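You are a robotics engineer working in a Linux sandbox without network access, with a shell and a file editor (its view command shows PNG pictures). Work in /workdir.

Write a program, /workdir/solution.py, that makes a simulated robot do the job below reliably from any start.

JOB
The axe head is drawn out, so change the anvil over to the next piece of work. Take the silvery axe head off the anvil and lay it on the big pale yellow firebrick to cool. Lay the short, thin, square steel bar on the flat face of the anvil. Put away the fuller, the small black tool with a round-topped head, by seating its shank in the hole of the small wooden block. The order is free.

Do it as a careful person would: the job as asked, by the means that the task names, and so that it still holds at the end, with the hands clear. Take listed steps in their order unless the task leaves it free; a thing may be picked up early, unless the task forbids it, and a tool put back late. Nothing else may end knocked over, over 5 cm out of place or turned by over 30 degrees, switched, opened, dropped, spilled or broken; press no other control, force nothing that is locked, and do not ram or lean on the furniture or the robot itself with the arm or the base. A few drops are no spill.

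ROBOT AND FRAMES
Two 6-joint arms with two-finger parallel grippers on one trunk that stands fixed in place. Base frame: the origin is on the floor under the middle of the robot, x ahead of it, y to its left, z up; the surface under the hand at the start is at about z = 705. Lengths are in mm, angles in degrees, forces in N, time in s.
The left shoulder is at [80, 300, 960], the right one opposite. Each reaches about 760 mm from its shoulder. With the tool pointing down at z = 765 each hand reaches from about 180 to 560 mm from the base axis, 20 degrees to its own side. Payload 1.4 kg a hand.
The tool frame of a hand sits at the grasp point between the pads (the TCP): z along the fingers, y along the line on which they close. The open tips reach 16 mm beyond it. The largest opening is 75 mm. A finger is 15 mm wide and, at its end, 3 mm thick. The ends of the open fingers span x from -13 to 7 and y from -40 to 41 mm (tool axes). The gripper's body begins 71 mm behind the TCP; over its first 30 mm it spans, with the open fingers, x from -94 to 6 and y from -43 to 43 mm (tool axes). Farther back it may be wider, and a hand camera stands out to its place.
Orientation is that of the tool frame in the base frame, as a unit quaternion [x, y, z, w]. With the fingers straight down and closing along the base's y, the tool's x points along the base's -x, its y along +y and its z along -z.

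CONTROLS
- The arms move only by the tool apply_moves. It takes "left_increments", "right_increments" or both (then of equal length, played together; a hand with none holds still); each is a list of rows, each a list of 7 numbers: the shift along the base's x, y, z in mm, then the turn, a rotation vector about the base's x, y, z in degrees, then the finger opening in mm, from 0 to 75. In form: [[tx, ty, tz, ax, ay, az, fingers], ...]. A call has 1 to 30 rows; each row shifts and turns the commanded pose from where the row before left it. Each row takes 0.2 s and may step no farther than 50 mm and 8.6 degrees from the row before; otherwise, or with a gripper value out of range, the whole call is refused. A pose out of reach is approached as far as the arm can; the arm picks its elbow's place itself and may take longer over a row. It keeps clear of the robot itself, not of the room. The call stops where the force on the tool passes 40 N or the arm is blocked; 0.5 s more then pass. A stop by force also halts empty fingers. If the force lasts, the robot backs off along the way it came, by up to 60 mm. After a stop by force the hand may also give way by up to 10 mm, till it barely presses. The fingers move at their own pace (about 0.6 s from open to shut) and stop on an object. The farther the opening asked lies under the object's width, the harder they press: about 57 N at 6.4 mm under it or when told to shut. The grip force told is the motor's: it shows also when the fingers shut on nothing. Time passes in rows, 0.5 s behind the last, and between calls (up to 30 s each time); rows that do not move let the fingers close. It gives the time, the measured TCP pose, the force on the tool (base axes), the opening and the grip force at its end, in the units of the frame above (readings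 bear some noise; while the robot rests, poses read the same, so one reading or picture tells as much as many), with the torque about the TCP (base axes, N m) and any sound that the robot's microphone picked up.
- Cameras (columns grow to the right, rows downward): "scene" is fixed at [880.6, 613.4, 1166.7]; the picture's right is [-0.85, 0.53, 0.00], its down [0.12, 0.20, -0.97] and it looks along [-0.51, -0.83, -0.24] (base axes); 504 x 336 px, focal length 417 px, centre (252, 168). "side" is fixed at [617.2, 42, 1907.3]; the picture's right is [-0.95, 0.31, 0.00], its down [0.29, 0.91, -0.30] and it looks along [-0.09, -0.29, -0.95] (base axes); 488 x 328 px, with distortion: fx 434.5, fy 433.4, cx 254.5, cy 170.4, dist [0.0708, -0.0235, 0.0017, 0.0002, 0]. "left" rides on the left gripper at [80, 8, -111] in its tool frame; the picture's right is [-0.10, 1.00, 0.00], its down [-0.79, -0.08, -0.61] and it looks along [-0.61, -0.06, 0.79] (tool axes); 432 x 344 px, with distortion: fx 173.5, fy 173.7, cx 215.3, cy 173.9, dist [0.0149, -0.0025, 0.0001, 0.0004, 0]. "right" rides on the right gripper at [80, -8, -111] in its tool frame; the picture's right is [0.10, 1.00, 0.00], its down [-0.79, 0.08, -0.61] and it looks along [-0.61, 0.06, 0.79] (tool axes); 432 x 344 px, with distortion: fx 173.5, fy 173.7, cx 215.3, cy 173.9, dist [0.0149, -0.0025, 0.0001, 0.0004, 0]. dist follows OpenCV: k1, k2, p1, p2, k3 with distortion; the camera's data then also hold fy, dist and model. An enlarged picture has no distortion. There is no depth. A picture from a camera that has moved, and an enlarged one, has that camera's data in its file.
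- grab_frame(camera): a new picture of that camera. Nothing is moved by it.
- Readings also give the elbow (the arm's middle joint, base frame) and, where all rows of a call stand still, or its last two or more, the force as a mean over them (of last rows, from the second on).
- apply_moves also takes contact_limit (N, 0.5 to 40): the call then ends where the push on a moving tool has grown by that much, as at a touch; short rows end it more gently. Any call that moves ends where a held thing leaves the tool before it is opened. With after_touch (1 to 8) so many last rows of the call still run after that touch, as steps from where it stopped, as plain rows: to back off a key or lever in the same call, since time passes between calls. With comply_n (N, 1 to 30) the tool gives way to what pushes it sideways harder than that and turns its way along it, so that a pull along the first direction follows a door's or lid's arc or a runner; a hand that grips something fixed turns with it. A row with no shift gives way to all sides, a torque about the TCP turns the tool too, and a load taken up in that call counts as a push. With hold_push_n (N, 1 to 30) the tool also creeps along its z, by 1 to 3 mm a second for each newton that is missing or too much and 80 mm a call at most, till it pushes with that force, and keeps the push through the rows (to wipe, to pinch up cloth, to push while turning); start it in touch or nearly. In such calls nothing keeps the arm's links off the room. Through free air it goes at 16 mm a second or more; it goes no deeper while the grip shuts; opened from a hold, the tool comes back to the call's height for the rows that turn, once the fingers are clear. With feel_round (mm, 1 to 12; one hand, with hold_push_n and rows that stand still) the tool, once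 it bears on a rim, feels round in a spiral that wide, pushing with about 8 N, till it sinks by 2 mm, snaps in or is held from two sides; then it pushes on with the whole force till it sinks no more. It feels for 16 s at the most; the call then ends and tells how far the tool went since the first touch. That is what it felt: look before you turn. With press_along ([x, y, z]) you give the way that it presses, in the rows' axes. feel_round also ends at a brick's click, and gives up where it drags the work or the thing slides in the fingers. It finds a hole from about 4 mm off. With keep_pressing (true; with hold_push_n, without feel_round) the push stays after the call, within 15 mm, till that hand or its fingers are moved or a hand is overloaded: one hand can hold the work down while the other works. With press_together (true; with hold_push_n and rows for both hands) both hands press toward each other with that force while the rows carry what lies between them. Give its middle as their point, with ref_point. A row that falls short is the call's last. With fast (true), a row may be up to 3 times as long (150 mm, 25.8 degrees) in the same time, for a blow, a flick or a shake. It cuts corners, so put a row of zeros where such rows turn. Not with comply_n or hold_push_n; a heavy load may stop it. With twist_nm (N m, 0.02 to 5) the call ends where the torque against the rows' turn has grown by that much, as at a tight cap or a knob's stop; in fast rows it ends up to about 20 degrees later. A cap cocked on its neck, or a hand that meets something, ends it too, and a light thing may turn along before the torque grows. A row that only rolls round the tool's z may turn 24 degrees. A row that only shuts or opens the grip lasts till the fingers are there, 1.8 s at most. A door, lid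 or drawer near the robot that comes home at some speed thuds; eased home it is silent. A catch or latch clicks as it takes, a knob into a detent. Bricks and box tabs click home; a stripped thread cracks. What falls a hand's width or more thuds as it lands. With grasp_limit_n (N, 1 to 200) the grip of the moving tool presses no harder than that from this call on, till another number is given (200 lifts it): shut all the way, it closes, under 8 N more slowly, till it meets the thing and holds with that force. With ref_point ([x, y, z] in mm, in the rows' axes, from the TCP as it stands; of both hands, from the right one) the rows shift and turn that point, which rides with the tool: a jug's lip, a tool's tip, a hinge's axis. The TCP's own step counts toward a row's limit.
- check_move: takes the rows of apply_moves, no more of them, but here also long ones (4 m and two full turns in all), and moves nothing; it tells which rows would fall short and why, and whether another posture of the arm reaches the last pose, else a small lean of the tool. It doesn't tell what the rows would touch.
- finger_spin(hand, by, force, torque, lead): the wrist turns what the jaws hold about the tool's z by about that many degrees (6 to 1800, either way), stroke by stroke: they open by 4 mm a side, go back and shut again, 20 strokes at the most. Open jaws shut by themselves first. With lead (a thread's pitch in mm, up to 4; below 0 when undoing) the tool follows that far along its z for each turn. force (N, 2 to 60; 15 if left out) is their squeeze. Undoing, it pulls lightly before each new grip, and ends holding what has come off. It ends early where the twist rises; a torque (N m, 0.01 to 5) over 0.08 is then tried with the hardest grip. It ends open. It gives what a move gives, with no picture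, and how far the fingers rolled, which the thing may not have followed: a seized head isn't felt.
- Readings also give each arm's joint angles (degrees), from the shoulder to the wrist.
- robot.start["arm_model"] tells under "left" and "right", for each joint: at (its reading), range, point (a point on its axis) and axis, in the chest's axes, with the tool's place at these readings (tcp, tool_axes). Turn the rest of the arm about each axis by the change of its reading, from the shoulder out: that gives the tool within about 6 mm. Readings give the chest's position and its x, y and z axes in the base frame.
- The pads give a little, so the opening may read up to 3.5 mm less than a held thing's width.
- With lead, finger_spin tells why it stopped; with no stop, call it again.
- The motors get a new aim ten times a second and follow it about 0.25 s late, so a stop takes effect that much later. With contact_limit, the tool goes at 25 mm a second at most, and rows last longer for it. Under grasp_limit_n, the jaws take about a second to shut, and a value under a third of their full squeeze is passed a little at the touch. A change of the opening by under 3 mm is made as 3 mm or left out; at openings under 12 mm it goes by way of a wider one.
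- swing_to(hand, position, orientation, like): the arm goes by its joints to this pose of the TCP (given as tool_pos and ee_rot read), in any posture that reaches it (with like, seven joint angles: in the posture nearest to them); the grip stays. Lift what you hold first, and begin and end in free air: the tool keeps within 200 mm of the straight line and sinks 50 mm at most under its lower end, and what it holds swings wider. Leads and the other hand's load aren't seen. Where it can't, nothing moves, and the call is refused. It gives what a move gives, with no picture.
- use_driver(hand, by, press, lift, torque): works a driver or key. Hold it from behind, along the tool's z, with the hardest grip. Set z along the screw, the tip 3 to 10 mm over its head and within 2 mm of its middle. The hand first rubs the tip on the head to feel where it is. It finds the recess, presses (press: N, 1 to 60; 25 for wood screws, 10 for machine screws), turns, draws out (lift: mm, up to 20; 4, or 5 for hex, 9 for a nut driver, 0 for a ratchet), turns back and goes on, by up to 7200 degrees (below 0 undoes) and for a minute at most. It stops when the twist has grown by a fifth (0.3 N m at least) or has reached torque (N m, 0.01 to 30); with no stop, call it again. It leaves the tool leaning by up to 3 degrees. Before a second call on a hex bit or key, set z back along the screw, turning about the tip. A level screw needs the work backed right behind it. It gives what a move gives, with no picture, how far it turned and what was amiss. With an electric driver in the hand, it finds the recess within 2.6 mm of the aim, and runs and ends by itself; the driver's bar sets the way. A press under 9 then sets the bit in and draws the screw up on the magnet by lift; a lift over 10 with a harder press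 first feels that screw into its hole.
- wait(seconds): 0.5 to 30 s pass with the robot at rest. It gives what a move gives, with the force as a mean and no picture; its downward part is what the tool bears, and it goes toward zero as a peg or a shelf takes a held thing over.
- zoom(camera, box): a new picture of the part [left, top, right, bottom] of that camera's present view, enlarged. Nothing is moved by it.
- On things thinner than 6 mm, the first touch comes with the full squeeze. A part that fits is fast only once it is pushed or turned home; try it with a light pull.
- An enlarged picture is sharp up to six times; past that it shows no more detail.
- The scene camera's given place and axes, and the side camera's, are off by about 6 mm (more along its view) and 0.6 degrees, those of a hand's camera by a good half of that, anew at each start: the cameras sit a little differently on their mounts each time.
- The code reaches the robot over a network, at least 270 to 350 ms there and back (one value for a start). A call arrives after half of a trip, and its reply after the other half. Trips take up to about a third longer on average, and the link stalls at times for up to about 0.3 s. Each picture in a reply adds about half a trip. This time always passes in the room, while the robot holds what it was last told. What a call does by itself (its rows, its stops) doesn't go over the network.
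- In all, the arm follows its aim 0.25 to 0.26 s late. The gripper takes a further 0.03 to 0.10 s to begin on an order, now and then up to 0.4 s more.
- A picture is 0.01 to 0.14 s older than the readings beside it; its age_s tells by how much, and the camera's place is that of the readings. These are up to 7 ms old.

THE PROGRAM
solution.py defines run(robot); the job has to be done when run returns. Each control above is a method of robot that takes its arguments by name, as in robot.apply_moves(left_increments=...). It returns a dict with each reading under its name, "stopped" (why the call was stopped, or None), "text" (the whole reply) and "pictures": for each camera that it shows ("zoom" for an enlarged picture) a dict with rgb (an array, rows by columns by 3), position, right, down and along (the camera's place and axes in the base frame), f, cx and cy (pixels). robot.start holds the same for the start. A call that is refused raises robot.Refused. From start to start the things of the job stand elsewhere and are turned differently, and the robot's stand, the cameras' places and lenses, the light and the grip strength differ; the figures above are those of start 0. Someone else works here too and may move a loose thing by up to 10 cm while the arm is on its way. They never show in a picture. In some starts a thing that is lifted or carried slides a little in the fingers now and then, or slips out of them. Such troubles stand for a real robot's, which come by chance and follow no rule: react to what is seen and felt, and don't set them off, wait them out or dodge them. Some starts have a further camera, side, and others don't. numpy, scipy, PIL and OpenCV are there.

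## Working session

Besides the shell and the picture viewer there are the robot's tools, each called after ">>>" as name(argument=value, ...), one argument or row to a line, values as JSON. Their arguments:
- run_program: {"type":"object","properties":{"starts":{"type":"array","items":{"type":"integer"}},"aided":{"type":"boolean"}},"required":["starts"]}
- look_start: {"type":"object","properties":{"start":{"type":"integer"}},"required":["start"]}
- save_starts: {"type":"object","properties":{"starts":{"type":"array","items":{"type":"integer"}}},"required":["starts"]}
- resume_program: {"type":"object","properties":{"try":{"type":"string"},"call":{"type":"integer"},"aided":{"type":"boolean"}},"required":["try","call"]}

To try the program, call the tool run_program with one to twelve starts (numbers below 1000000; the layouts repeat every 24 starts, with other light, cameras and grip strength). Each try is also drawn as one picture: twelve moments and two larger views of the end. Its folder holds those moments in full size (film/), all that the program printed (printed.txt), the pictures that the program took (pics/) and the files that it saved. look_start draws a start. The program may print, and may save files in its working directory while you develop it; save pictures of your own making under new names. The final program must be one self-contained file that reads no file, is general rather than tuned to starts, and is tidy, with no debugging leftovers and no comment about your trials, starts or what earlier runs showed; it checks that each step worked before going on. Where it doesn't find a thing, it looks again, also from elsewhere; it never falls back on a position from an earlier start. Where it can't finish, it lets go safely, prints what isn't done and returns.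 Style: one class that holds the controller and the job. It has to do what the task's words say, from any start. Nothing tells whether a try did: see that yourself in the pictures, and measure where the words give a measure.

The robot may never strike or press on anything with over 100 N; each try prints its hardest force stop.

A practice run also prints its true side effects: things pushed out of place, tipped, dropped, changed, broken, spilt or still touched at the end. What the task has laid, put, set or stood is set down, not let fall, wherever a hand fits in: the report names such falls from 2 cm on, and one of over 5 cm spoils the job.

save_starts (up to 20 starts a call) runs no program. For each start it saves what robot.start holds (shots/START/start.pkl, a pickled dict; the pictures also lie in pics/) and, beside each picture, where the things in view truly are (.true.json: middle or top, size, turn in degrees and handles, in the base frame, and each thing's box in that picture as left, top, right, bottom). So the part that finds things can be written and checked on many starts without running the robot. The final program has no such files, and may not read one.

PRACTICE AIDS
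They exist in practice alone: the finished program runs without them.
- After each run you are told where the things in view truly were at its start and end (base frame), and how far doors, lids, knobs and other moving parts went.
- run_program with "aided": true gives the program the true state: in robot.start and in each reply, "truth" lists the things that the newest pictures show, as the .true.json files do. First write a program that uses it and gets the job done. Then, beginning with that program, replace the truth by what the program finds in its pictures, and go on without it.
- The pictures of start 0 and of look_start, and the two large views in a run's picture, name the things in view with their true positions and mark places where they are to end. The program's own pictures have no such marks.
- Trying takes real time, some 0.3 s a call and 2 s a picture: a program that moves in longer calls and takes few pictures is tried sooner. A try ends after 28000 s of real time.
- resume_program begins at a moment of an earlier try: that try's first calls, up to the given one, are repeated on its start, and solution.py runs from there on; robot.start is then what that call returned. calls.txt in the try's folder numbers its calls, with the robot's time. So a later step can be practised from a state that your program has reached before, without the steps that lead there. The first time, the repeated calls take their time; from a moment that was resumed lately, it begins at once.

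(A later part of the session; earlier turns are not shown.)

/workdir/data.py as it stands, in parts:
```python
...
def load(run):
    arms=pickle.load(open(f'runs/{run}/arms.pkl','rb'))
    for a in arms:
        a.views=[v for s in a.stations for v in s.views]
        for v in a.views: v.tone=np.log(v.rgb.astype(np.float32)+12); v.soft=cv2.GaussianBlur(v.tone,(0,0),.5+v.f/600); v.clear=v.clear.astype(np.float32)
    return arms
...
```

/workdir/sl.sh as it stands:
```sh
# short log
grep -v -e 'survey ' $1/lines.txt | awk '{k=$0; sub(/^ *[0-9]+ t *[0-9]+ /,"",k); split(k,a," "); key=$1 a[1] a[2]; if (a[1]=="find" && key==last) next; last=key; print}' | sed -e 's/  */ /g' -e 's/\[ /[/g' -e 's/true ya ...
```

View /workdir/pics/a.png

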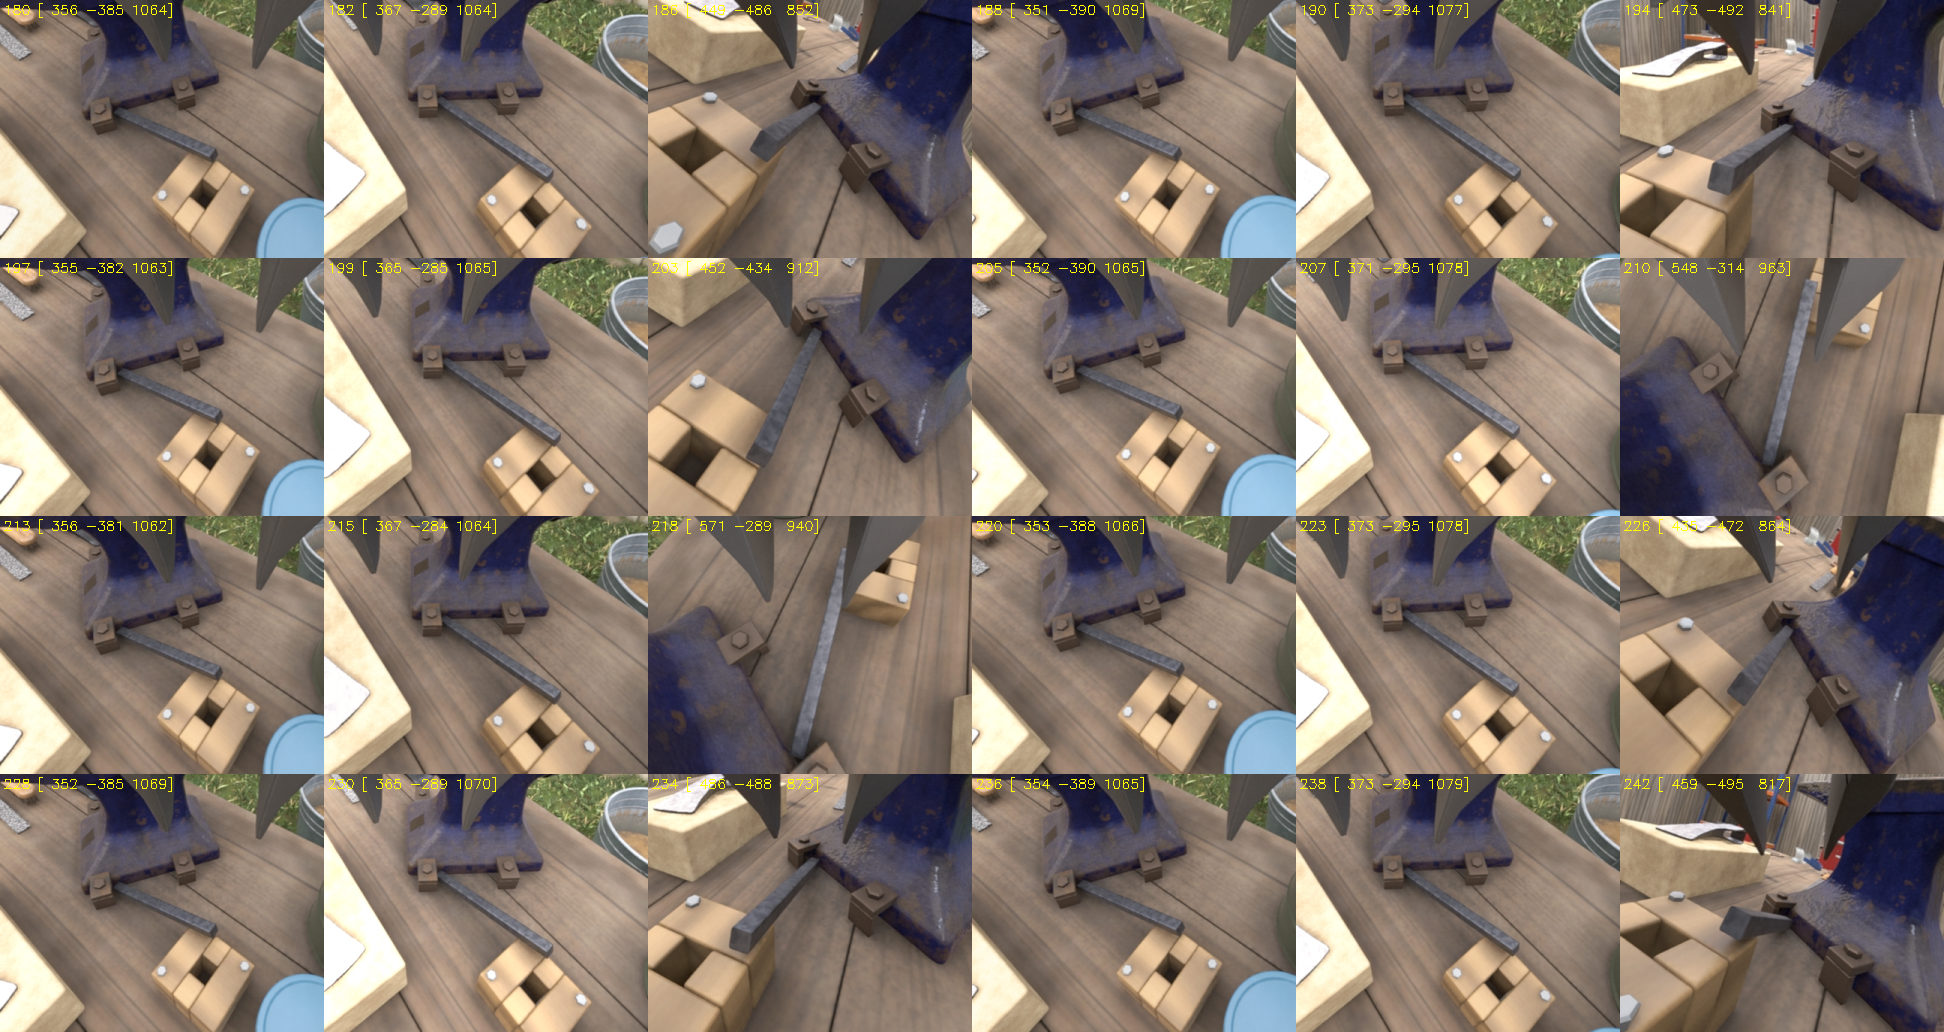

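>>> resume_program(
  try="017_start18",
  call=221,
  aided=true,
)

```text
start 18: the program ran to its end; ended at 835 s after 2 calls; force stops 1, the hardest at 40 N; side effects: square bar was dropped, not set down; short square bar was let fall 18 cm into its place; picture: runs/019_start18/film.png
truly, at the start (base frame, mm): axe head forging middle [712.0, -335.0, 926.0], turned -169.0 degrees; yellow firebrick middle [495.0, -141.0, 737.0], turned -135.0 degrees; short square bar middle [580.0, -453.0, 711.0], turned -45.0 degrees; anvil face top [682.0, -331.0, 920.0], turned -79.0 degrees; bottom fuller middle [537.0, 85.0, 740.0], turned -90.0 degrees; hole in the wooden block top [460.0, -389.0, 714.0], turned -135.0 degrees; lid middle [385.0, -470.0, 781.0], turned -135.0 degrees; borax tub middle [385.0, -470.0, 744.0], turned -135.0 degrees; cross-pein hammer middle [665.0, 396.0, 721.0], turned -135.0 degrees; oil tin lid middle [477.0, -598.0, 910.0], turned -135.0 degrees; quench oil tin middle [477.0, -598.0, 800.0], turned -135.0 degrees; ball-pein hammer middle [154.0, -115.0, 717.0], turned -135.0 degrees; forge door middle [166.0, -661.0, 887.0], turned to 0.0 degrees (shut 0.0, open 100.0)
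truly, at the end (base frame, mm): axe head forging middle [490.0, -150.0, 781.0], turned -137.0 degrees; yellow firebrick middle [495.0, -141.0, 737.0], turned -135.0 degrees; short square bar middle [541.0, -343.0, 739.0], turned -131.0 degrees; anvil face top [682.0, -331.0, 920.0], turned -79.0 degrees; bottom fuller middle [537.0, 85.0, 740.0], turned -90.0 degrees; hole in the wooden block top [460.0, -389.0, 714.0], turned -135.0 degrees; lid middle [385.0, -470.0, 781.0], turned -135.0 degrees; cross-pein hammer middle [665.0, 396.0, 721.0], turned -135.0 degrees; quench oil tin middle [477.0, -598.0, 800.0], turned -135.0 degrees; oil tin lid middle [477.0, -598.0, 910.0], turned -135.0 degrees; second axe forging middle [861.0, -175.0, 717.0], turned -133.0 degrees; wire brush middle [884.0, -21.0, 725.0], turned -135.0 degrees
truly, parts that move: forge door turns from 0 (shut) to 100 (open) degrees: 0 at the start, 0 to 0 on the way, 0 at the end
rce', 'right_joint angles', 'right_elbow', "right joints allow a turn about the tool's z of", 'chest position', 'chest axes', 'stops so far', 'stopped in row 14 (right hand)', 'truth', 'pictures', 'arm_model'] True []
left_contact_force: [0.0, 0.8, -0.7]
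left_wrist_torque: [0.04, 0.03, -0.04]
left_finger_gap: 75.1
left_gripper_force: 0.0
left_joint angles: [0.3, 26.7, 0.0, 93.0, 59.7, 90.5, -0.2]
left_elbow: [198.0, 299.0, 1195.9]
right_tool_pos: [562.3, -347.2, 820.3]
right_ee_rot: [0.699, 0.294, 0.422, 0.497]
right_contact_force: [0.8, 0.9, -1.8]
right_wrist_torque: [-0.08, -0.1, -0.03]
right_finger_gap: 44.1
right_gripper_force: 0.0
right_joint angles: [-1.6, 59.0, 0.0, 131.1, -90.7, 114.9, 111.5]
right_elbow: [306.1, -307.0, 1095.9]
right joints allow a turn about the tool's z of: [0.0, 0.0]
chest position: [0.1, -0.2, 960.0]
chest axes: [[1.0, 0.0, -0.0001], [0.0, 1.0, 0.0001], [0.0001, -0.0001, 1.0]]
stops so far: 1, the hardest at 40 N
stopped in row 14 (right hand): the force on the tool passed its limit at 40 N (the readings are from after the stop); the commanded pose is now the measured one
time_s 832.7
right_tool_pos [562.3, -347.2, 820.3]
right_ee_rot [0.699, 0.294, 0.422, 0.497]
right_finger_gap 44.1
right_gripper_force 0.0
right_contact_force [0.8, 0.9, -1.8]
right_joint angles [-1.6, 59.0, 0.0, 131.1, -90.7, 114.9, 111.5]
stopped stopped in row 14 (right hand): the force on the tool passed its limit at 40 N (the readings are from after the stop); the commanded pose is now the measured one
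1.0, 0.004, 0.005]
left_contact_force: [0.1, 0.2, -0.4]
left_wrist_torque: [0.0, -0.02, -0.02]
left_finger_gap: 75.1
left_gripper_force: 0.1
left_joint angles: [0.2, 26.7, 0.0, 93.0, 59.7, 90.5, -0.2]
left_elbow: [198.0, 299.0, 1195.9]
right_tool_pos: [562.8, -345.9, 818.8]
right_ee_rot: [0.701, 0.295, 0.424, 0.492]
right_contact_force: [-1.2, 0.5, 0.5]
right_wrist_torque: [-0.11, 0.23, -0.05]
right_finger_gap: 44.1
right_gripper_force: 0.0
right_joint angles: [-1.6, 59.0, 0.0, 131.1, -90.2, 114.4, 112.1]
right_elbow: [306.1, -307.0, 1095.9]
right hand out of reach, approached as far as the arm can: row 1 (row 1: joint 4 at its end (1 is at the shoulder); short by 10.0 mm and 0.0 degrees)
right joints allow a turn about the tool's z of: [0.0, 0.0]
chest position: [0.0, -0.1, 960.0]
chest axes: [[1.0, 0.0, 0.0001], [0.0, 1.0, 0.0], [-0.0001, 0.0, 1.0]]
stops so far: 1, the hardest at 40 N [-1.6, 59.0, 0.0, 131.1, -90.2, 114.4, 112.1] [562.8, -345.9, 818.8]
```

```bash
cd /workdir; for s in 8 14 19; do echo == $s; sh sl.sh runs/017_start$s 135 | grep -v -e 'miss False' -e ' goal ' -e lag -e arrive; done; python - <<'EOF'
import pickle,glob,numpy as np
from types import SimpleNamespace
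for p in sorted(glob.glob('runs/01[5-7]*/log.pkl')):
    d=pickle.load(open(p,'rb')); q=np.array([r[h+'_joint angles'] for _,_,r in d['calls'] if 'time_s' in r and 'left_joint angles' in r for h in('left','right')])[:,[0,1,3,4,5,6]]
    print(p[5:17],q.min(0).round().astype(int),q.max(0).round().astype(int))
EOF
```

```text
== 8
 18 t 70 find axe [711.7 -334.5 918. ] y 12 t 0 s 0.76 err [-0.3 0.5 -8. ] T -169 t 0
 18 t 70 plan right axe [725.9 -331.1 933.4] y -161 t 120 s 7.09 ch [-0. -0. 0.] [0. 0. 0.]
 21 t 88 rec axe [717.4 -330.6 920.1] y 12 t 0 s 0.62 err [5.4 4.4 -5.9] T -169 t 0
 25 t 102 rec axe [718.9 -334.2 922.2] y 12 t 0 s 0.47 err [6.9 0.8 -3.8] T -169 t 0
 25 t 102 grasp axe [717.2 -329.8 918.9] y 12 t 0 s 0.00 gaps [74.9, 74.9]
 29 t 112 held axe [711.5 -331. 930.8] y 12 t 3 s 0.00 err [7.5 2. -4.2] T -171 t 3 ch [0. -0. 0.] [0. 0. 0.]
 32 t 126 rec brick [492.2 -138.5 732.8] y 45 t 0 s 0.72 err [-2.8 2.5 -4.2] T -135 t 0
 33 t 126 held axe [474.5 -162.4 861.9] y 53 t 1 s 0.00 err [1.5 7.6 -2.1] T -127 t 4 ch [2. 0.6 2.2] [1.7 0.7 -0.7]
 40 t 161 laid axe [483.8 -153.6 782.3] y 45 t 6 s 0.00 gaps [30.2, 74.9]
 47 t 181 find brick [491.7 -139.2 732.5] y 45 t 0 s 1.19 err [-3.3 1.8 -4.5] T -135 t 0
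 51 t 188 find axe [477. -159.8 776. ] y 46 t 6 s 0.57 err [-4. 0.2 -5. ] T -134 t 4
 55 t 202 find bar [577.7 -451.3 704. ] y 135 t 0 s 0.66 err [-2.3 1.7 -7. ] T -45 t 0
 55 t 202 plan right bar [577.7 -451.3 722. ] y 135 t 145 s 8.93 ch [-0. -0. -0.] [0. 0. 0.]
 59 t 219 rec bar [577. -451.6 705.3] y 135 t 0 s 0.45 err [-3. 1.4 -5.7] T -45 t 0
 62 t 231 rec bar [577.1 -451.5 705.4] y 135 t 0 s 0.40 err [-2.9 1.5 -5.6] T -45 t 0
 64 t 238 grasp bar [580.9 -454.5 705.5] y 135 t 1 s 0.00 gaps [23.7, 74.9]
 68 t 246 held bar [574.7 -453.5 730.8] y 134 t 1 s 0.00 err [-0.3 0.5 -5.2] T -45 t 1 ch [-1.8 -0.3 1.4] [-1.2 0.3 1.6]
 71 t 256 held bar [677.9 -333.7 1016.1] y 170 t 17 s 0.00 err [5.9 1.3 -4.9] T -10 t 18 ch [-1.7 0.6 2.1] [-1.1 1.2 0. ]
 77 t 284 laid bar [678. -330.3 927.1] y -180 t 14 s 0.00 gaps [11.2, 74.9]
 84 t 300 find bar [676.5 -332.3 919.4] y 0 t 0 s 0.79 err [1.5 0.7 -6.6] T 0 t 0
 88 t 310 find fuller [533.8 87.6 737.2] y -179 t 0 s 0.83 err [-3.2 2.6 -2.8] T -90 t 0
 88 t 310 plan right fuller [556. 87.9 726.8] y -179 t 135 s 8.07 ch [0. 0. 0.] [0. 0. 0.]
 91 t 329 rec fuller [537.4 86.1 738.8] y -180 t 0 s 0.92 err [0.4 1.1 -1.2] T -90 t 0
 95 t 344 rec fuller [537.8 88. 739.5] y -179 t 0 s 0.74 err [0.8 3. -0.5] T -90 t 0
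 95 t 344 grasp fuller [537.8 86.3 739.4] y -180 t 0 s 0.00 gaps [74.9, 74.9]
 99 t 352 held fuller [536.3 84.8 761. ] y 180 t 3 s 0.00 err [1.3 2.8 -1. ] T -90 t 1 ch [-0.1 0.1 0.1] [-0.5 1.6 0.6]
 miss True [1. -0.8 -1.5 0.2 -0.1 -0.3]
 STOP 100 'stopped in row 11 (right hand): the held thing left the tool; the commanded pose is now th'
110 t 381 find fuller [530.2 77.5 737.5] y -177 t 2 s 0.84 err [-2.8 2.5 -2.5] T -87 t 0
110 t 381 plan right fuller [553.2 79.5 722.7] y -178 t 139 s 7.82 ch [-0. 0. -0.] [0. 0. 0.]
113 t 404 rec fuller [533.7 76.3 738.5] y -176 t 2 s 0.93 err [0.7 1.3 -1.5] T -87 t 0
117 t 418 rec fuller [533.8 77.4 739.5] y -177 t 2 s 0.65 err [0.8 2.4 -0.5] T -87 t 0
117 t 418 grasp fuller [535. 75.7 740.5] y -176 t 2 s 0.00 gaps [74.9, 74.9]
121 t 426 held fuller [529.3 71.5 760. ] y -176 t 1 s 0.00 err [0.3 2.5 -1. ] T -87 t 1 ch [-0.1 -0.5 0.5] [0.3 1.4 -0.6]
127 t 448 rec block [458.1 -391.3 721. ] y 46 t 0 s 0.75
128 t 448 held fuller [456.8 -385.3 848.7] y 135 t 4 s 0.00 err [-1.2 -1.3 -3.3] T -135 t 5 ch [2. 0.5 -0.7] [-0.1 -3.6 0.1]
131 t 457 held fuller [454.1 -391.1 789.1] y 135 t 2 s 0.00 err [0.1 -3.1 -4.9] T -135 t 4 ch [0.7 -0.2 3.8] [0.2 -2.6 0.6]
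131 t 457 rec block [458.8 -391.1 721.5] y 46 t 0 s 0.72
 end [-3.3 -1.9 10.3]
134 t 468 held fuller [455.1 -390.4 784.6] y 135 t 1 s 0.00 err [1.1 -2.4 -5.4] T -135 t 1 ch [0.2 -0. -0.1] [0.1 -0.9 -0.1]
134 t 468 rec block [459.2 -390.4 721.5] y 45 t 0 s 0.74
 end [-3.5 -1.3 5.7]
137 t 479 held fuller [456.9 -389.3 785.3] y 136 t 2 s 0.00 err [1.9 -2.3 -4.7] T -134 t 1 ch [-1. 0.7 -0. ] [0.1 -1.9 -0.5]
137 t 479 rec block [459. -390.2 721.6] y 45 t 0 s 0.78
 end [-1.4 -0.5 6.3]
139 t 485 held fuller [454.9 -389.2 785. ] y 135 t 1 s 0.00 err [0.9 -3.2 -5. ] T -135 t 2 ch [-0.4 0.2 -0.2] [-0. 0.9 0.3]
139 t 485 rec block [459. -390.7 721.9] y 45 t 0 s 0.74
 end [-4.8 1. 5.6]
 depth [-0. -0.7 -13.1]
 seated [1.1 -0.1 -27.4]
144 t 513 laid fuller [460.3 -390.2 749.3] y 136 t 0 s 0.00 gaps [39.8, 74.9]
151 t 531 find fuller [456.4 -387.3 744.8] y 135 t 0 s 0.54 err [-2.6 1.7 -4.2] T -135 t 0
155 t 552 find brick [491.9 -139.9 733.1] y 45 t 0 s 0.87 err [-3.1 1.1 -3.9] T -135 t 0
159 t 559 find axe [476.8 -160.2 778.1] y 46 t 3 s 0.52 err [-4.2 -0.2 -2.9] T -134 t 4
163 t 575 find bar [676.6 -332.4 919.4] y 0 t 0 s 0.81 err [1.6 0.6 -6.6] T 0 t 0
167 t 584 find fuller [456.9 -387.4 744.1] y 135 t 0 s 0.56 err [-2.1 1.6 -4.9] T -135 t 0
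errors [array([-3.2, -1. , 0.3, -1. , 0.5, 4.5]), array([0., 0., 0., 0., 0., 0.])]
== 14
 18 t 70 find axe [754.8 -371.8 927. ] y 11 t 0 s 0.90 err [6.8 -1.8 1. ] T -169 t 0
 18 t 70 plan right axe [768.5 -368.7 941.7] y -162 t 115 s 6.67 ch [0. -0. 0.] [0. 0. 0.]
 22 t 94 rec axe [753.8 -368.3 928.4] y 11 t 0 s 0.76 err [5.8 1.7 2.4] T -169 t 0
 28 t 109 rec axe [753. -368.2 932. ] y 11 t 0 s 0.26 err [5. 1.8 6. ] T -169 t 0
 28 t 109 grasp axe [753.6 -370.1 926.7] y 11 t 0 s 0.00 gaps [75.0, 75.0]
 34 t 120 held axe [753.4 -371.9 966.8] y 11 t 1 s 0.00 err [8.4 -0.9 2.8] T -169 t 1 ch [0. 0. -0.] [0. 0. 0.]
 37 t 134 rec brick [530.5 -175. 736.8] y 45 t 0 s 0.72 err [0.5 2. -0.2] T -135 t 0
 38 t 134 held axe [511.3 -197.2 867.9] y 44 t 2 s 0.00 err [4.3 6.8 1.9] T -137 t 3 ch [0. 0. -0.] [0. 0. 0.]
 45 t 169 laid axe [523.6 -189.4 789.4] y 45 t 6 s 0.00 gaps [30.4, 75.0]
 53 t 191 find brick [531. -176.8 736.7] y 44 t 0 s 1.20 err [1. 0.2 -0.3] T -135 t 0
 57 t 199 find axe [519. -196. 781.4] y 45 t 6 s 0.54 err [-1. -1. 0.4] T -135 t 4
 61 t 212 find bar [615.8 -492.7 710.6] y 134 t 0 s 0.67 err [0.8 -4.7 -0.4] T -45 t 0
 61 t 212 plan right bar [615.8 -492.7 722. ] y 134 t 150 s 11.65 ch [-0. 0. -0.] [0. 0. 0.]
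 66 t 235 rec bar [615.9 -493.9 712. ] y 134 t 0 s 0.52 err [0.9 -5.9 1. ] T -45 t 0
 70 t 248 rec bar [616.1 -493.7 712. ] y 134 t 0 s 0.55 err [1.1 -5.7 1. ] T -45 t 0
 72 t 256 grasp bar [620.3 -496.5 713.3] y 134 t 1 s 0.00 gaps [23.9, 75.0]
 76 t 263 held bar [611.7 -491.8 738. ] y 134 t 0 s 0.00 err [-1.3 -2.8 3. ] T -45 t 0 ch [2. -0.7 -1.7] [-0.1 0.7 0.2]
 80 t 285 held bar [392.1 85.1 808.3] y -150 t 3 s 0.00 err [2.1 1.1 0.3] T 31 t 3 ch [3.9 0.3 -0.2] [0. -2. -0.2]
 85 t 306 laid bar [396.1 89.4 710.5] y -150 t 2 s 0.00 gaps [11.1, 75.0]
 92 t 322 find bar [398.3 92.5 707.6] y -150 t 2 s 0.65 err [3.3 3.5 -3.4] T 31 t 0
 92 t 322 plan right bar [398.1 92.3 724.3] y -151 t 134 s 5.26 ch [0. 0. 0.] [0. 0. 0.]
 95 t 337 rec bar [397.3 88.8 709.6] y -150 t 2 s 0.61 err [2.3 -0.2 -1.4] T 31 t 0
 98 t 350 rec bar [398.2 89.7 714. ] y -150 t 2 s 0.80 err [3.2 0.7 3. ] T 31 t 0
100 t 358 grasp bar [400.5 93.1 709.9] y -150 t 3 s 0.00 gaps [24.1, 75.0]
104 t 366 held bar [399.6 93. 743.9] y -149 t 1 s 0.00 err [4.6 3. 2.9] T 31 t 0 ch [0.2 -0.2 2.2] [-0.2 1.9 -0.3]
107 t 380 held bar [715.9 -366.2 1026.7] y -180 t 10 s 0.00 err [2.9 -3.2 2.7] T 1 t 11 ch [1.3 0.2 0.8] [0.1 1.3 0.1]
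112 t 403 laid bar [716.5 -370.1 932.1] y -180 t 7 s 0.00 gaps [11.3, 75.0]
119 t 418 find bar [718. -371.3 926.8] y 0 t 0 s 0.76 err [2. -2.3 0.8] T 1 t 0
123 t 428 find fuller [575.6 50.3 739.3] y -0 t 0 s 0.95 err [2.6 1.3 -0.7] T -90 t 0
123 t 428 plan right fuller [598.4 50.2 721.9] y 180 t 140 s 7.59 ch [0. 0. -0.] [0. 0. 0.]
127 t 448 rec fuller [576.4 49. 740.9] y -0 t 0 s 0.99 err [3.4 0. 0.9] T -90 t 0
131 t 462 rec fuller [576.9 49.2 741. ] y -0 t 0 s 0.73 err [3.9 0.2 1. ] T -90 t 0
131 t 462 grasp fuller [575.8 48.1 739.5] y -0 t 0 s 0.00 gaps [75.0, 75.0]
135 t 470 held fuller [577.2 49.1 768.9] y -0 t 1 s 0.00 err [5.2 0.1 1.9] T -90 t 1 ch [1.1 0.1 2.2] [-0. -0.4 -0.2]
139 t 491 rec block [492.4 -426.5 728.7] y -135 t 0 s 0.72
140 t 491 held fuller [494.3 -424.9 844.5] y -46 t 9 s 0.00 err [-1.7 -0.9 -2.5] T -135 t 5 ch [5.4 -0.8 8. ] [0. 9.5 0.2]
143 t 501 held fuller [490.1 -424.3 804.5] y -45 t 13 s 0.00 err [-0.9 -1.3 3.5] T -134 t 14 ch [-0.3 0.7 -5.5] [0.1 -13.2 0.1]
143 t 501 rec block [493.5 -425.4 729.4] y -135 t 0 s 0.75
 end [3.7 -3.9 18.6]
147 t 517 held fuller [490.2 -425.4 792.4] y -46 t 0 s 0.00 err [-0.8 -2.4 2.4] T -135 t 1 ch [-0.6 -0.4 1. ] [0.5 -0.4 0.5]
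147 t 517 rec block [493.1 -425.9 729.7] y -135 t 0 s 0.71
 end [-2.7 -0.4 5.4]
 depth [8.1 -0.3 -0.4]
151 t 533 held fuller [499.8 -426.7 794.5] y -44 t 2 s 0.00 err [-1.2 -1.7 4.5] T -134 t 2 ch [0.3 0.1 -1.9] [-0.5 -0.2 -0.6]
151 t 533 rec block [493.2 -426.2 730.4] y -135 t 0 s 0.68
 end [7.8 1. 6.8]
155 t 548 held fuller [488.1 -424.2 793.2] y -45 t 1 s 0.00 err [-0.9 -1.2 3.2] T -135 t 1 ch [0.5 0.5 0.2] [-0.1 -0.6 -0.2]
155 t 548 rec block [493.4 -425.1 729.8] y -135 t 0 s 0.74
 end [-5. -0.7 6. ]
 depth [2.5 1.5 -0.5]
159 t 564 held fuller [494. -424. 790.8] y -45 t 0 s 0.00 err [-1. -1. 3.8] T -135 t 1 ch [-0.6 -0.5 0.3] [0.1 0.4 0.1]
159 t 564 rec block [493.4 -425.5 730.4] y -135 t 0 s 0.67
 end [0.3 1.5 3. ]
163 t 580 held fuller [490.3 -423.4 792.2] y -46 t 1 s 0.00 err [-0.7 -1.4 2.2] T -135 t 1 ch [-0. -0.1 1.1] [0.8 1. 0.7]
163 t 580 rec block [493.2 -425.2 729.8] y -135 t 0 s 0.77
 end [-3.9 1. 4.9]
 depth [6.6 0.5 -0.7]
167 t 596 held fuller [496.9 -425.5 791.1] y -45 t 2 s 0.00 err [-0.1 -2.5 3.1] T -134 t 2 ch [0. -0.2 -0.4] [-0.3 -0.9 -0.5]
167 t 596 rec block [493.1 -426. 730.4] y -135 t 0 s 0.66
 end [4.7 1. 3.4]
173 t 622 held fuller [489.4 -425.6 795.3] y -45 t 0 s 0.00 err [-0.6 -2.6 3.3] T -134 t 1 ch [0.1 0.4 -0.5] [0.1 0.2 0. ]
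173 t 622 rec block [493. -426.1 730. ] y -135 t 0 s 0.73
 end [-3.6 -0.5 7.9]
179 t 646 held fuller [487. -426. 792.1] y -45 t 1 s 0.00 err [-1. -2. 3.1] T -134 t 1 ch [0.3 0.4 -0.4] [-0.3 -0.4 -0.2]
179 t 646 rec block [493.3 -426.2 729.4] y -135 t 0 s 0.65
 end [-5.9 -1.8 5.3]
185 t 671 held fuller [485.9 -425. 791.2] y -45 t 2 s 0.00 err [-2.1 -0. 4.2] T -135 t 1 ch [0.7 -0.7 -1.3] [-0.4 1.9 -0.1]
185 t 671 rec block [493.2 -425.9 729.6] y -135 t 0 s 0.64
 end [-8.3 -0.6 4.3]
 depth [6.4 -3.2 0.5]
190 t 692 held fuller [497.8 -431.1 793.8] y -45 t 3 s 0.00 err [-2.2 -1.1 4.8] T -135 t 3 ch [-0.4 0.4 -0.1] [0.1 -1.7 -0.2]
190 t 692 rec block [493.1 -426.4 730.4] y -135 t 0 s 0.68
 end [7.5 -4.3 6.1]
196 t 717 held fuller [485.8 -421. 793.5] y -45 t 1 s 0.00 err [-3.2 0. 4.5] T -135 t 1 ch [1.2 -0.6 -0.3] [-0.5 1.1 -0.4]
196 t 717 rec block [493.1 -425.8 729.9] y -135 t 0 s 0.70
 end [-8.9 3.1 6.2]
202 t 742 held fuller [487. -420.3 791.8] y -46 t 0 s 0.00 err [-3. 0.7 4.8] T -135 t 0 ch [-0.6 0.8 -0.6] [0.5 -0.3 0.3]
202 t 742 rec block [493.2 -425.4 729.8] y -135 t 0 s 0.67
 end [-7.5 2.8 4.6]
 depth [8.4 2.9 1.6]
206 t 758 held fuller [501. -425.5 793.8] y -45 t 3 s 0.00 err [-2. -0.5 4.8] T -135 t 2 ch [-0.1 -0.9 0.7] [-0.3 -0.8 0.2]
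206 t 758 rec block [493.2 -425.8 730.6] y -135 t 0 s 0.64
 end [9.1 2. 5.8]
212 t 783 held fuller [486.5 -427.2 794.3] y -45 t 0 s 0.00 err [-2.5 -1.2 4.3] T -135 t 1 ch [0.5 0.2 -0.2] [0. 0. -0.3]
212 t 783 rec block [492.8 -426.4 729.5] y -135 t 0 s 0.68
 end [-5.8 -2.7 7.4]
 depth [9.7 -5.9 0.3]
216 t 800 held fuller [499. -434. 782.8] y -46 t 17 s 0.00 err [-3. -1. -2.2] T -136 t 2 ch [1.7 0.2 8.4] [0.7 18.9 0.1]
 side step [60. -45. 0.]
220 t 820 rec block [494.2 -425.7 729.1] y -135 t 0 s 0.81
221 t 820 held fuller [492.8 -428.3 832. ] y -46 t 0 s 0.00 err [-1.2 -0.3 -2. ] T -135 t 16 ch [1.6 -0.1 0.9] [0.2 -1.1 0.1]
224 t 828 held fuller [493.4 -428.1 802.4] y -45 t 16 s 0.00 err [1.4 -5.1 2.4] T -134 t 16 ch [-1.9 0.3 -2.4] [-0.3 -16.1 -0.4]
224 t 828 rec block [493.2 -426.5 729.3] y -135 t 0 s 0.73
 end [9. -6.4 17. ]
229 t 850 held fuller [487.8 -424.3 795.4] y -46 t 3 s 0.00 err [0.8 -3.3 3.4] T -135 t 1 ch [0.8 -0. -3.1] [0.7 -3.5 0.3]
229 t 850 rec block [493.3 -425.8 729.5] y -135 t 0 s 0.70
 end [-4. -1.4 8.5]
233 t 867 held fuller [488. -423.3 792.5] y -46 t 5 s 0.00 err [-1. -1.3 2.5] T -135 t 4 ch [0.9 -0.5 -0.4] [-0. 5.3 1. ]
233 t 867 rec block [493.4 -425.6 729.6] y -135 t 0 s 0.67
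 end [-8.5 2.6 5.7]
239 t 893 held fuller [488.7 -423.6 795.7] y -45 t 3 s 0.00 err [-2.3 -0.6 3.7] T -133 t 2 ch [0.9 0.4 -2. ] [-0.4 -2.9 -0.5]
239 t 893 rec block [493.2 -425.7 729.5] y -135 t 0 s 0.75
 end [-3.1 -0.1 8.9]
 depth [-2.9 -0.1 -14.5]
 seated [-0.4 -0.6 -31.8]
245 t 924 laid fuller [493. -425.5 754.6] y -44 t 0 s 0.00 gaps [39.7, 75.0]
252 t 942 find fuller [496.1 -425.5 745.9] y -44 t 0 s 0.64 err [1.1 -1.5 -3.1] T -133 t 0
256 t 963 find brick [531.1 -176.9 736. ] y 45 t 0 s 1.12 err [1.1 0.1 -1. ] T -135 t 0
260 t 971 find axe [519.1 -195.8 780.3] y 45 t 6 s 0.57 err [-0.9 -0.8 -0.7] T -135 t 4
264 t 987 find bar [718.3 -371.2 926.3] y 0 t 0 s 0.79 err [2.3 -2.2 0.3] T 1 t 0
268 t 998 find fuller [496.2 -425.4 745.8] y -44 t 0 s 0.63 err [1.2 -1.4 -3.2] T -133 t 0
errors [array([4. , 1.9, 1.7, 1.1, -0.8, 3.8]), array([0., 0., 0., 0., 0., 0.])]
== 19
 18 t 72 find axe [716.6 -407.3 920.7] y 11 t 0 s 0.83 err [4.6 -1.3 -5.3] T -169 t 0
 18 t 72 plan right axe [730.2 -404.1 935.4] y -162 t 115 s 6.60 ch [0. -0. 0.] [0. 0. 0.]
 21 t 90 rec axe [711.5 -406.4 922.8] y 12 t 0 s 0.74 err [-0.5 -0.4 -3.2] T -169 t 0
 25 t 103 rec axe [710.9 -402.3 916.7] y 11 t 0 s 0.17 err [-1.1 3.7 -9.3] T -169 t 0
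 25 t 103 grasp axe [712.1 -406.5 921.6] y 12 t 0 s 0.00 gaps [75.1, 75.1]
 29 t 112 held axe [706.4 -403.6 933.8] y 13 t 2 s 0.00 err [0.4 0.4 0.8] T -169 t 3 ch [-3.4 0.8 -0.4] [-0.3 -1.1 -0.7]
 38 t 132 rec brick [494.5 -209.6 732.8] y 45 t 0 s 0.77 err [-0.5 2.4 -4.2] T -135 t 0
 39 t 132 held axe [481. -224.2 861.7] y 44 t 2 s 0.00 err [0. 2.8 -0.3] T -138 t 1 ch [0. 0. 0.] [0. 0. 0.]
 46 t 166 laid axe [493.8 -215.2 780.8] y 46 t 6 s 0.00 gaps [32.0, 75.1]
 54 t 188 find brick [493.3 -211.9 732.6] y 45 t 0 s 1.27 err [-1.7 0.1 -4.4] T -135 t 0
 58 t 195 find axe [491. -218.7 776.3] y 43 t 6 s 0.49 err [-3. -1.7 -4.7] T -137 t 4
 62 t 209 find bar [578.1 -525.2 710.4] y 135 t 0 s 0.45 err [-1.9 -2.2 -0.6] T -45 t 0
 62 t 209 plan right bar [578.1 -525.2 722. ] y 135 t 145 s 8.80 ch [-0. -0. -0.] [0. 0. 0.]
 66 t 227 rec bar [577.3 -525.1 709.3] y 135 t 0 s 0.46 err [-2.7 -2.1 -1.7] T -45 t 0
 70 t 241 rec bar [577.3 -525.1 709.2] y 134 t 0 s 0.34 err [-2.7 -2.1 -1.8] T -45 t 0
 77 t 259 find bar [567.6 -515. 704.9] y 135 t 0 s 0.54 err [-12.4 8. -6.1] T -45 t 0
 77 t 259 plan right bar [567.6 -515. 722. ] y 135 t 145 s 11.38 ch [-0. -0. -0.] [0. 0. 0.]
 80 t 272 rec bar [564.4 -512.8 698.6] y 135 t 0 s 0.45 err [-15.6 10.2 -12.4] T -45 t 0
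 84 t 286 rec bar [565.3 -513.5 702.6] y 135 t 0 s 0.18 err [-14.7 9.5 -8.4] T -45 t 0
 91 t 304 find bar [572.3 -517.2 699.2] y 135 t 0 s 0.69 err [-7.7 5.8 -11.8] T -45 t 0
 91 t 304 plan right bar [533.6 -478.2 720.2] y 135 t 140 s 15.03 ch [55. 0. -0.] [0. 0. 0.]
 94 t 319 rec bar [570.6 -520.1 710.8] y 136 t 0 s 0.35 err [-9.4 2.9 -0.2] T -45 t 0
 97 t 332 rec bar [574.3 -515. 708.9] y 136 t 0 s 0.02 err [-5.7 8. -2.1] T -45 t 0
 99 t 339 grasp bar [577.4 -519.5 709.6] y 135 t 1 s 0.00 gaps [23.9, 75.1]
103 t 347 held bar [570.9 -515.3 736.1] y 135 t 0 s 0.00 err [-9.1 5.7 -0.9] T -45 t 1 ch [0. 0. 0.] [0. 0. 0.]
 side step [15. -15. 0.]
107 t 364 held bar [675.9 -405.4 1017.1] y 150 t 6 s 0.00 err [-8.1 5.6 -3.9] T -30 t 5 ch [0. 0. 0.] [0. 0. 0.]
113 t 393 laid bar [683.9 -406.9 927.3] y 160 t 6 s 0.00 gaps [11.2, 75.1]
120 t 408 find bar [696.7 -411.3 919.9] y 161 t 0 s 0.89 err [2.7 -2.3 -6.1] T -19 t 0
124 t 417 find fuller [537.9 15.9 734.5] y -180 t 0 s 0.90 err [0.9 1.9 -5.5] T -90 t 0
124 t 417 plan right fuller [537.8 36.2 730. ] y -90 t 145 s 6.69 ch [0. 0. -0.] [0. 0. 0.]
128 t 440 rec fuller [537.3 15.2 739.7] y 179 t 0 s 0.68 err [0.3 1.2 -0.3] T -90 t 0
131 t 451 rec fuller [538.3 15.4 739.1] y 179 t 0 s 0.67 err [1.3 1.4 -0.9] T -90 t 0
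131 t 451 grasp fuller [538.7 15.9 745. ] y 180 t 0 s 0.00 gaps [75.1, 75.1]
135 t 459 held fuller [534.7 12.4 766. ] y 180 t 2 s 0.00 err [1.7 0.4 -0. ] T -90 t 1 ch [-0.4 -0.3 0.3] [-0.7 -0.4 0.5]
139 t 481 rec block [458.3 -459.3 723.8] y -135 t 0 s 0.76
140 t 481 held fuller [459.6 -460.5 845.3] y 135 t 1 s 0.00 err [-0.4 0.5 -1.7] T -134 t 1 ch [-0.1 -0. 0.5] [0. 0. 0.3]
145 t 499 held fuller [453.6 -456.3 793. ] y 135 t 1 s 0.00 err [0.6 0.7 -2. ] T -134 t 0 ch [0.1 0.2 1.3] [-0. 0.6 -0.3]
145 t 499 rec block [458.9 -459.4 724.3] y -135 t 0 s 0.64
 end [-6.3 0.6 11.2]
147 t 505 held fuller [456.4 -457.4 787.7] y 135 t 1 s 0.00 err [0.4 0.6 -2.3] T -134 t 1 ch [-0.7 0.1 1.1] [0.1 -0.1 -0.5]
147 t 505 rec block [458.9 -459.6 724.3] y -135 t 0 s 0.62
 end [-2.8 1.1 6. ]
153 t 530 held fuller [455.6 -457. 788.4] y 135 t 0 s 0.00 err [1.6 2. -2.6] T -135 t 1 ch [-0. 0.3 0.3] [0.1 0. -0. ]
153 t 530 rec block [459.1 -459. 724.6] y -135 t 0 s 0.63
 end [-4. 0.5 6.4]
 depth [-1.4 0.5 -14.1]
 seated [0.6 -0.1 -35.7]
157 t 552 laid fuller [459.4 -459.3 745.7] y 135 t 0 s 0.00 gaps [43.7, 75.1]
164 t 569 find fuller [457. -461.2 745.7] y 135 t 0 s 0.56 err [-2. -0.2 -3.3] T -135 t 0
168 t 590 find brick [492.8 -212.1 733.3] y 45 t 0 s 1.27 err [-2.2 -0.1 -3.7] T -135 t 0
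172 t 598 find axe [490.2 -218.5 778.2] y 43 t 6 s 0.51 err [-3.8 -1.5 -2.8] T -137 t 4
176 t 615 find bar [696.2 -411. 920.2] y 161 t 0 s 0.95 err [2.2 -2. -5.8] T -19 t 0
180 t 625 find fuller [456.9 -461. 746. ] y 135 t 0 s 0.58 err [-2.1 -0. -3. ] T -135 t 0
errors [array([-0.8, 0.7, -0.2, 1.3, 1. , -0.3]), array([0., 0., 0., 0., 0., 0.])]
015_start1/l [-32   5  36 -52  44 -51] [ 49  71 142  81 118  54]
015_start3/l [-38  10  34 -38  36 -50] [ 47  72 133  87 122  54]
015_start4/l [-32   9  31 -47  34 -60] [ 42  73 139  85 105  55]
015_start6/l [-32   6  37 -56  51 -50] [ 50  67 144  81 121  55]
016_start3/l [-32  10  32 -52  46 -50] [ 47  72 142  87 121  55]
016_start5/l [-32   6  32 -67  33 -51] [ 43  73 140  82 114  55]
016_start7/l [-32   9  36 -51  34 -61] [ 42  70 139  86 110  54]
016_start8/l [-35   4  34 -45  47 -90] [ 73  74 142  90 141  83]
017_start14/ [-32   5  31 -58  34 -50] [ 60  71 138  83 117  55]
017_start19/ [-34   9  34 -50  33 -76] [ 41  72 138  86 109  55]
017_start8/l [-32   9  33 -44  44 -50] [ 48  75 137  86 123  55]
```

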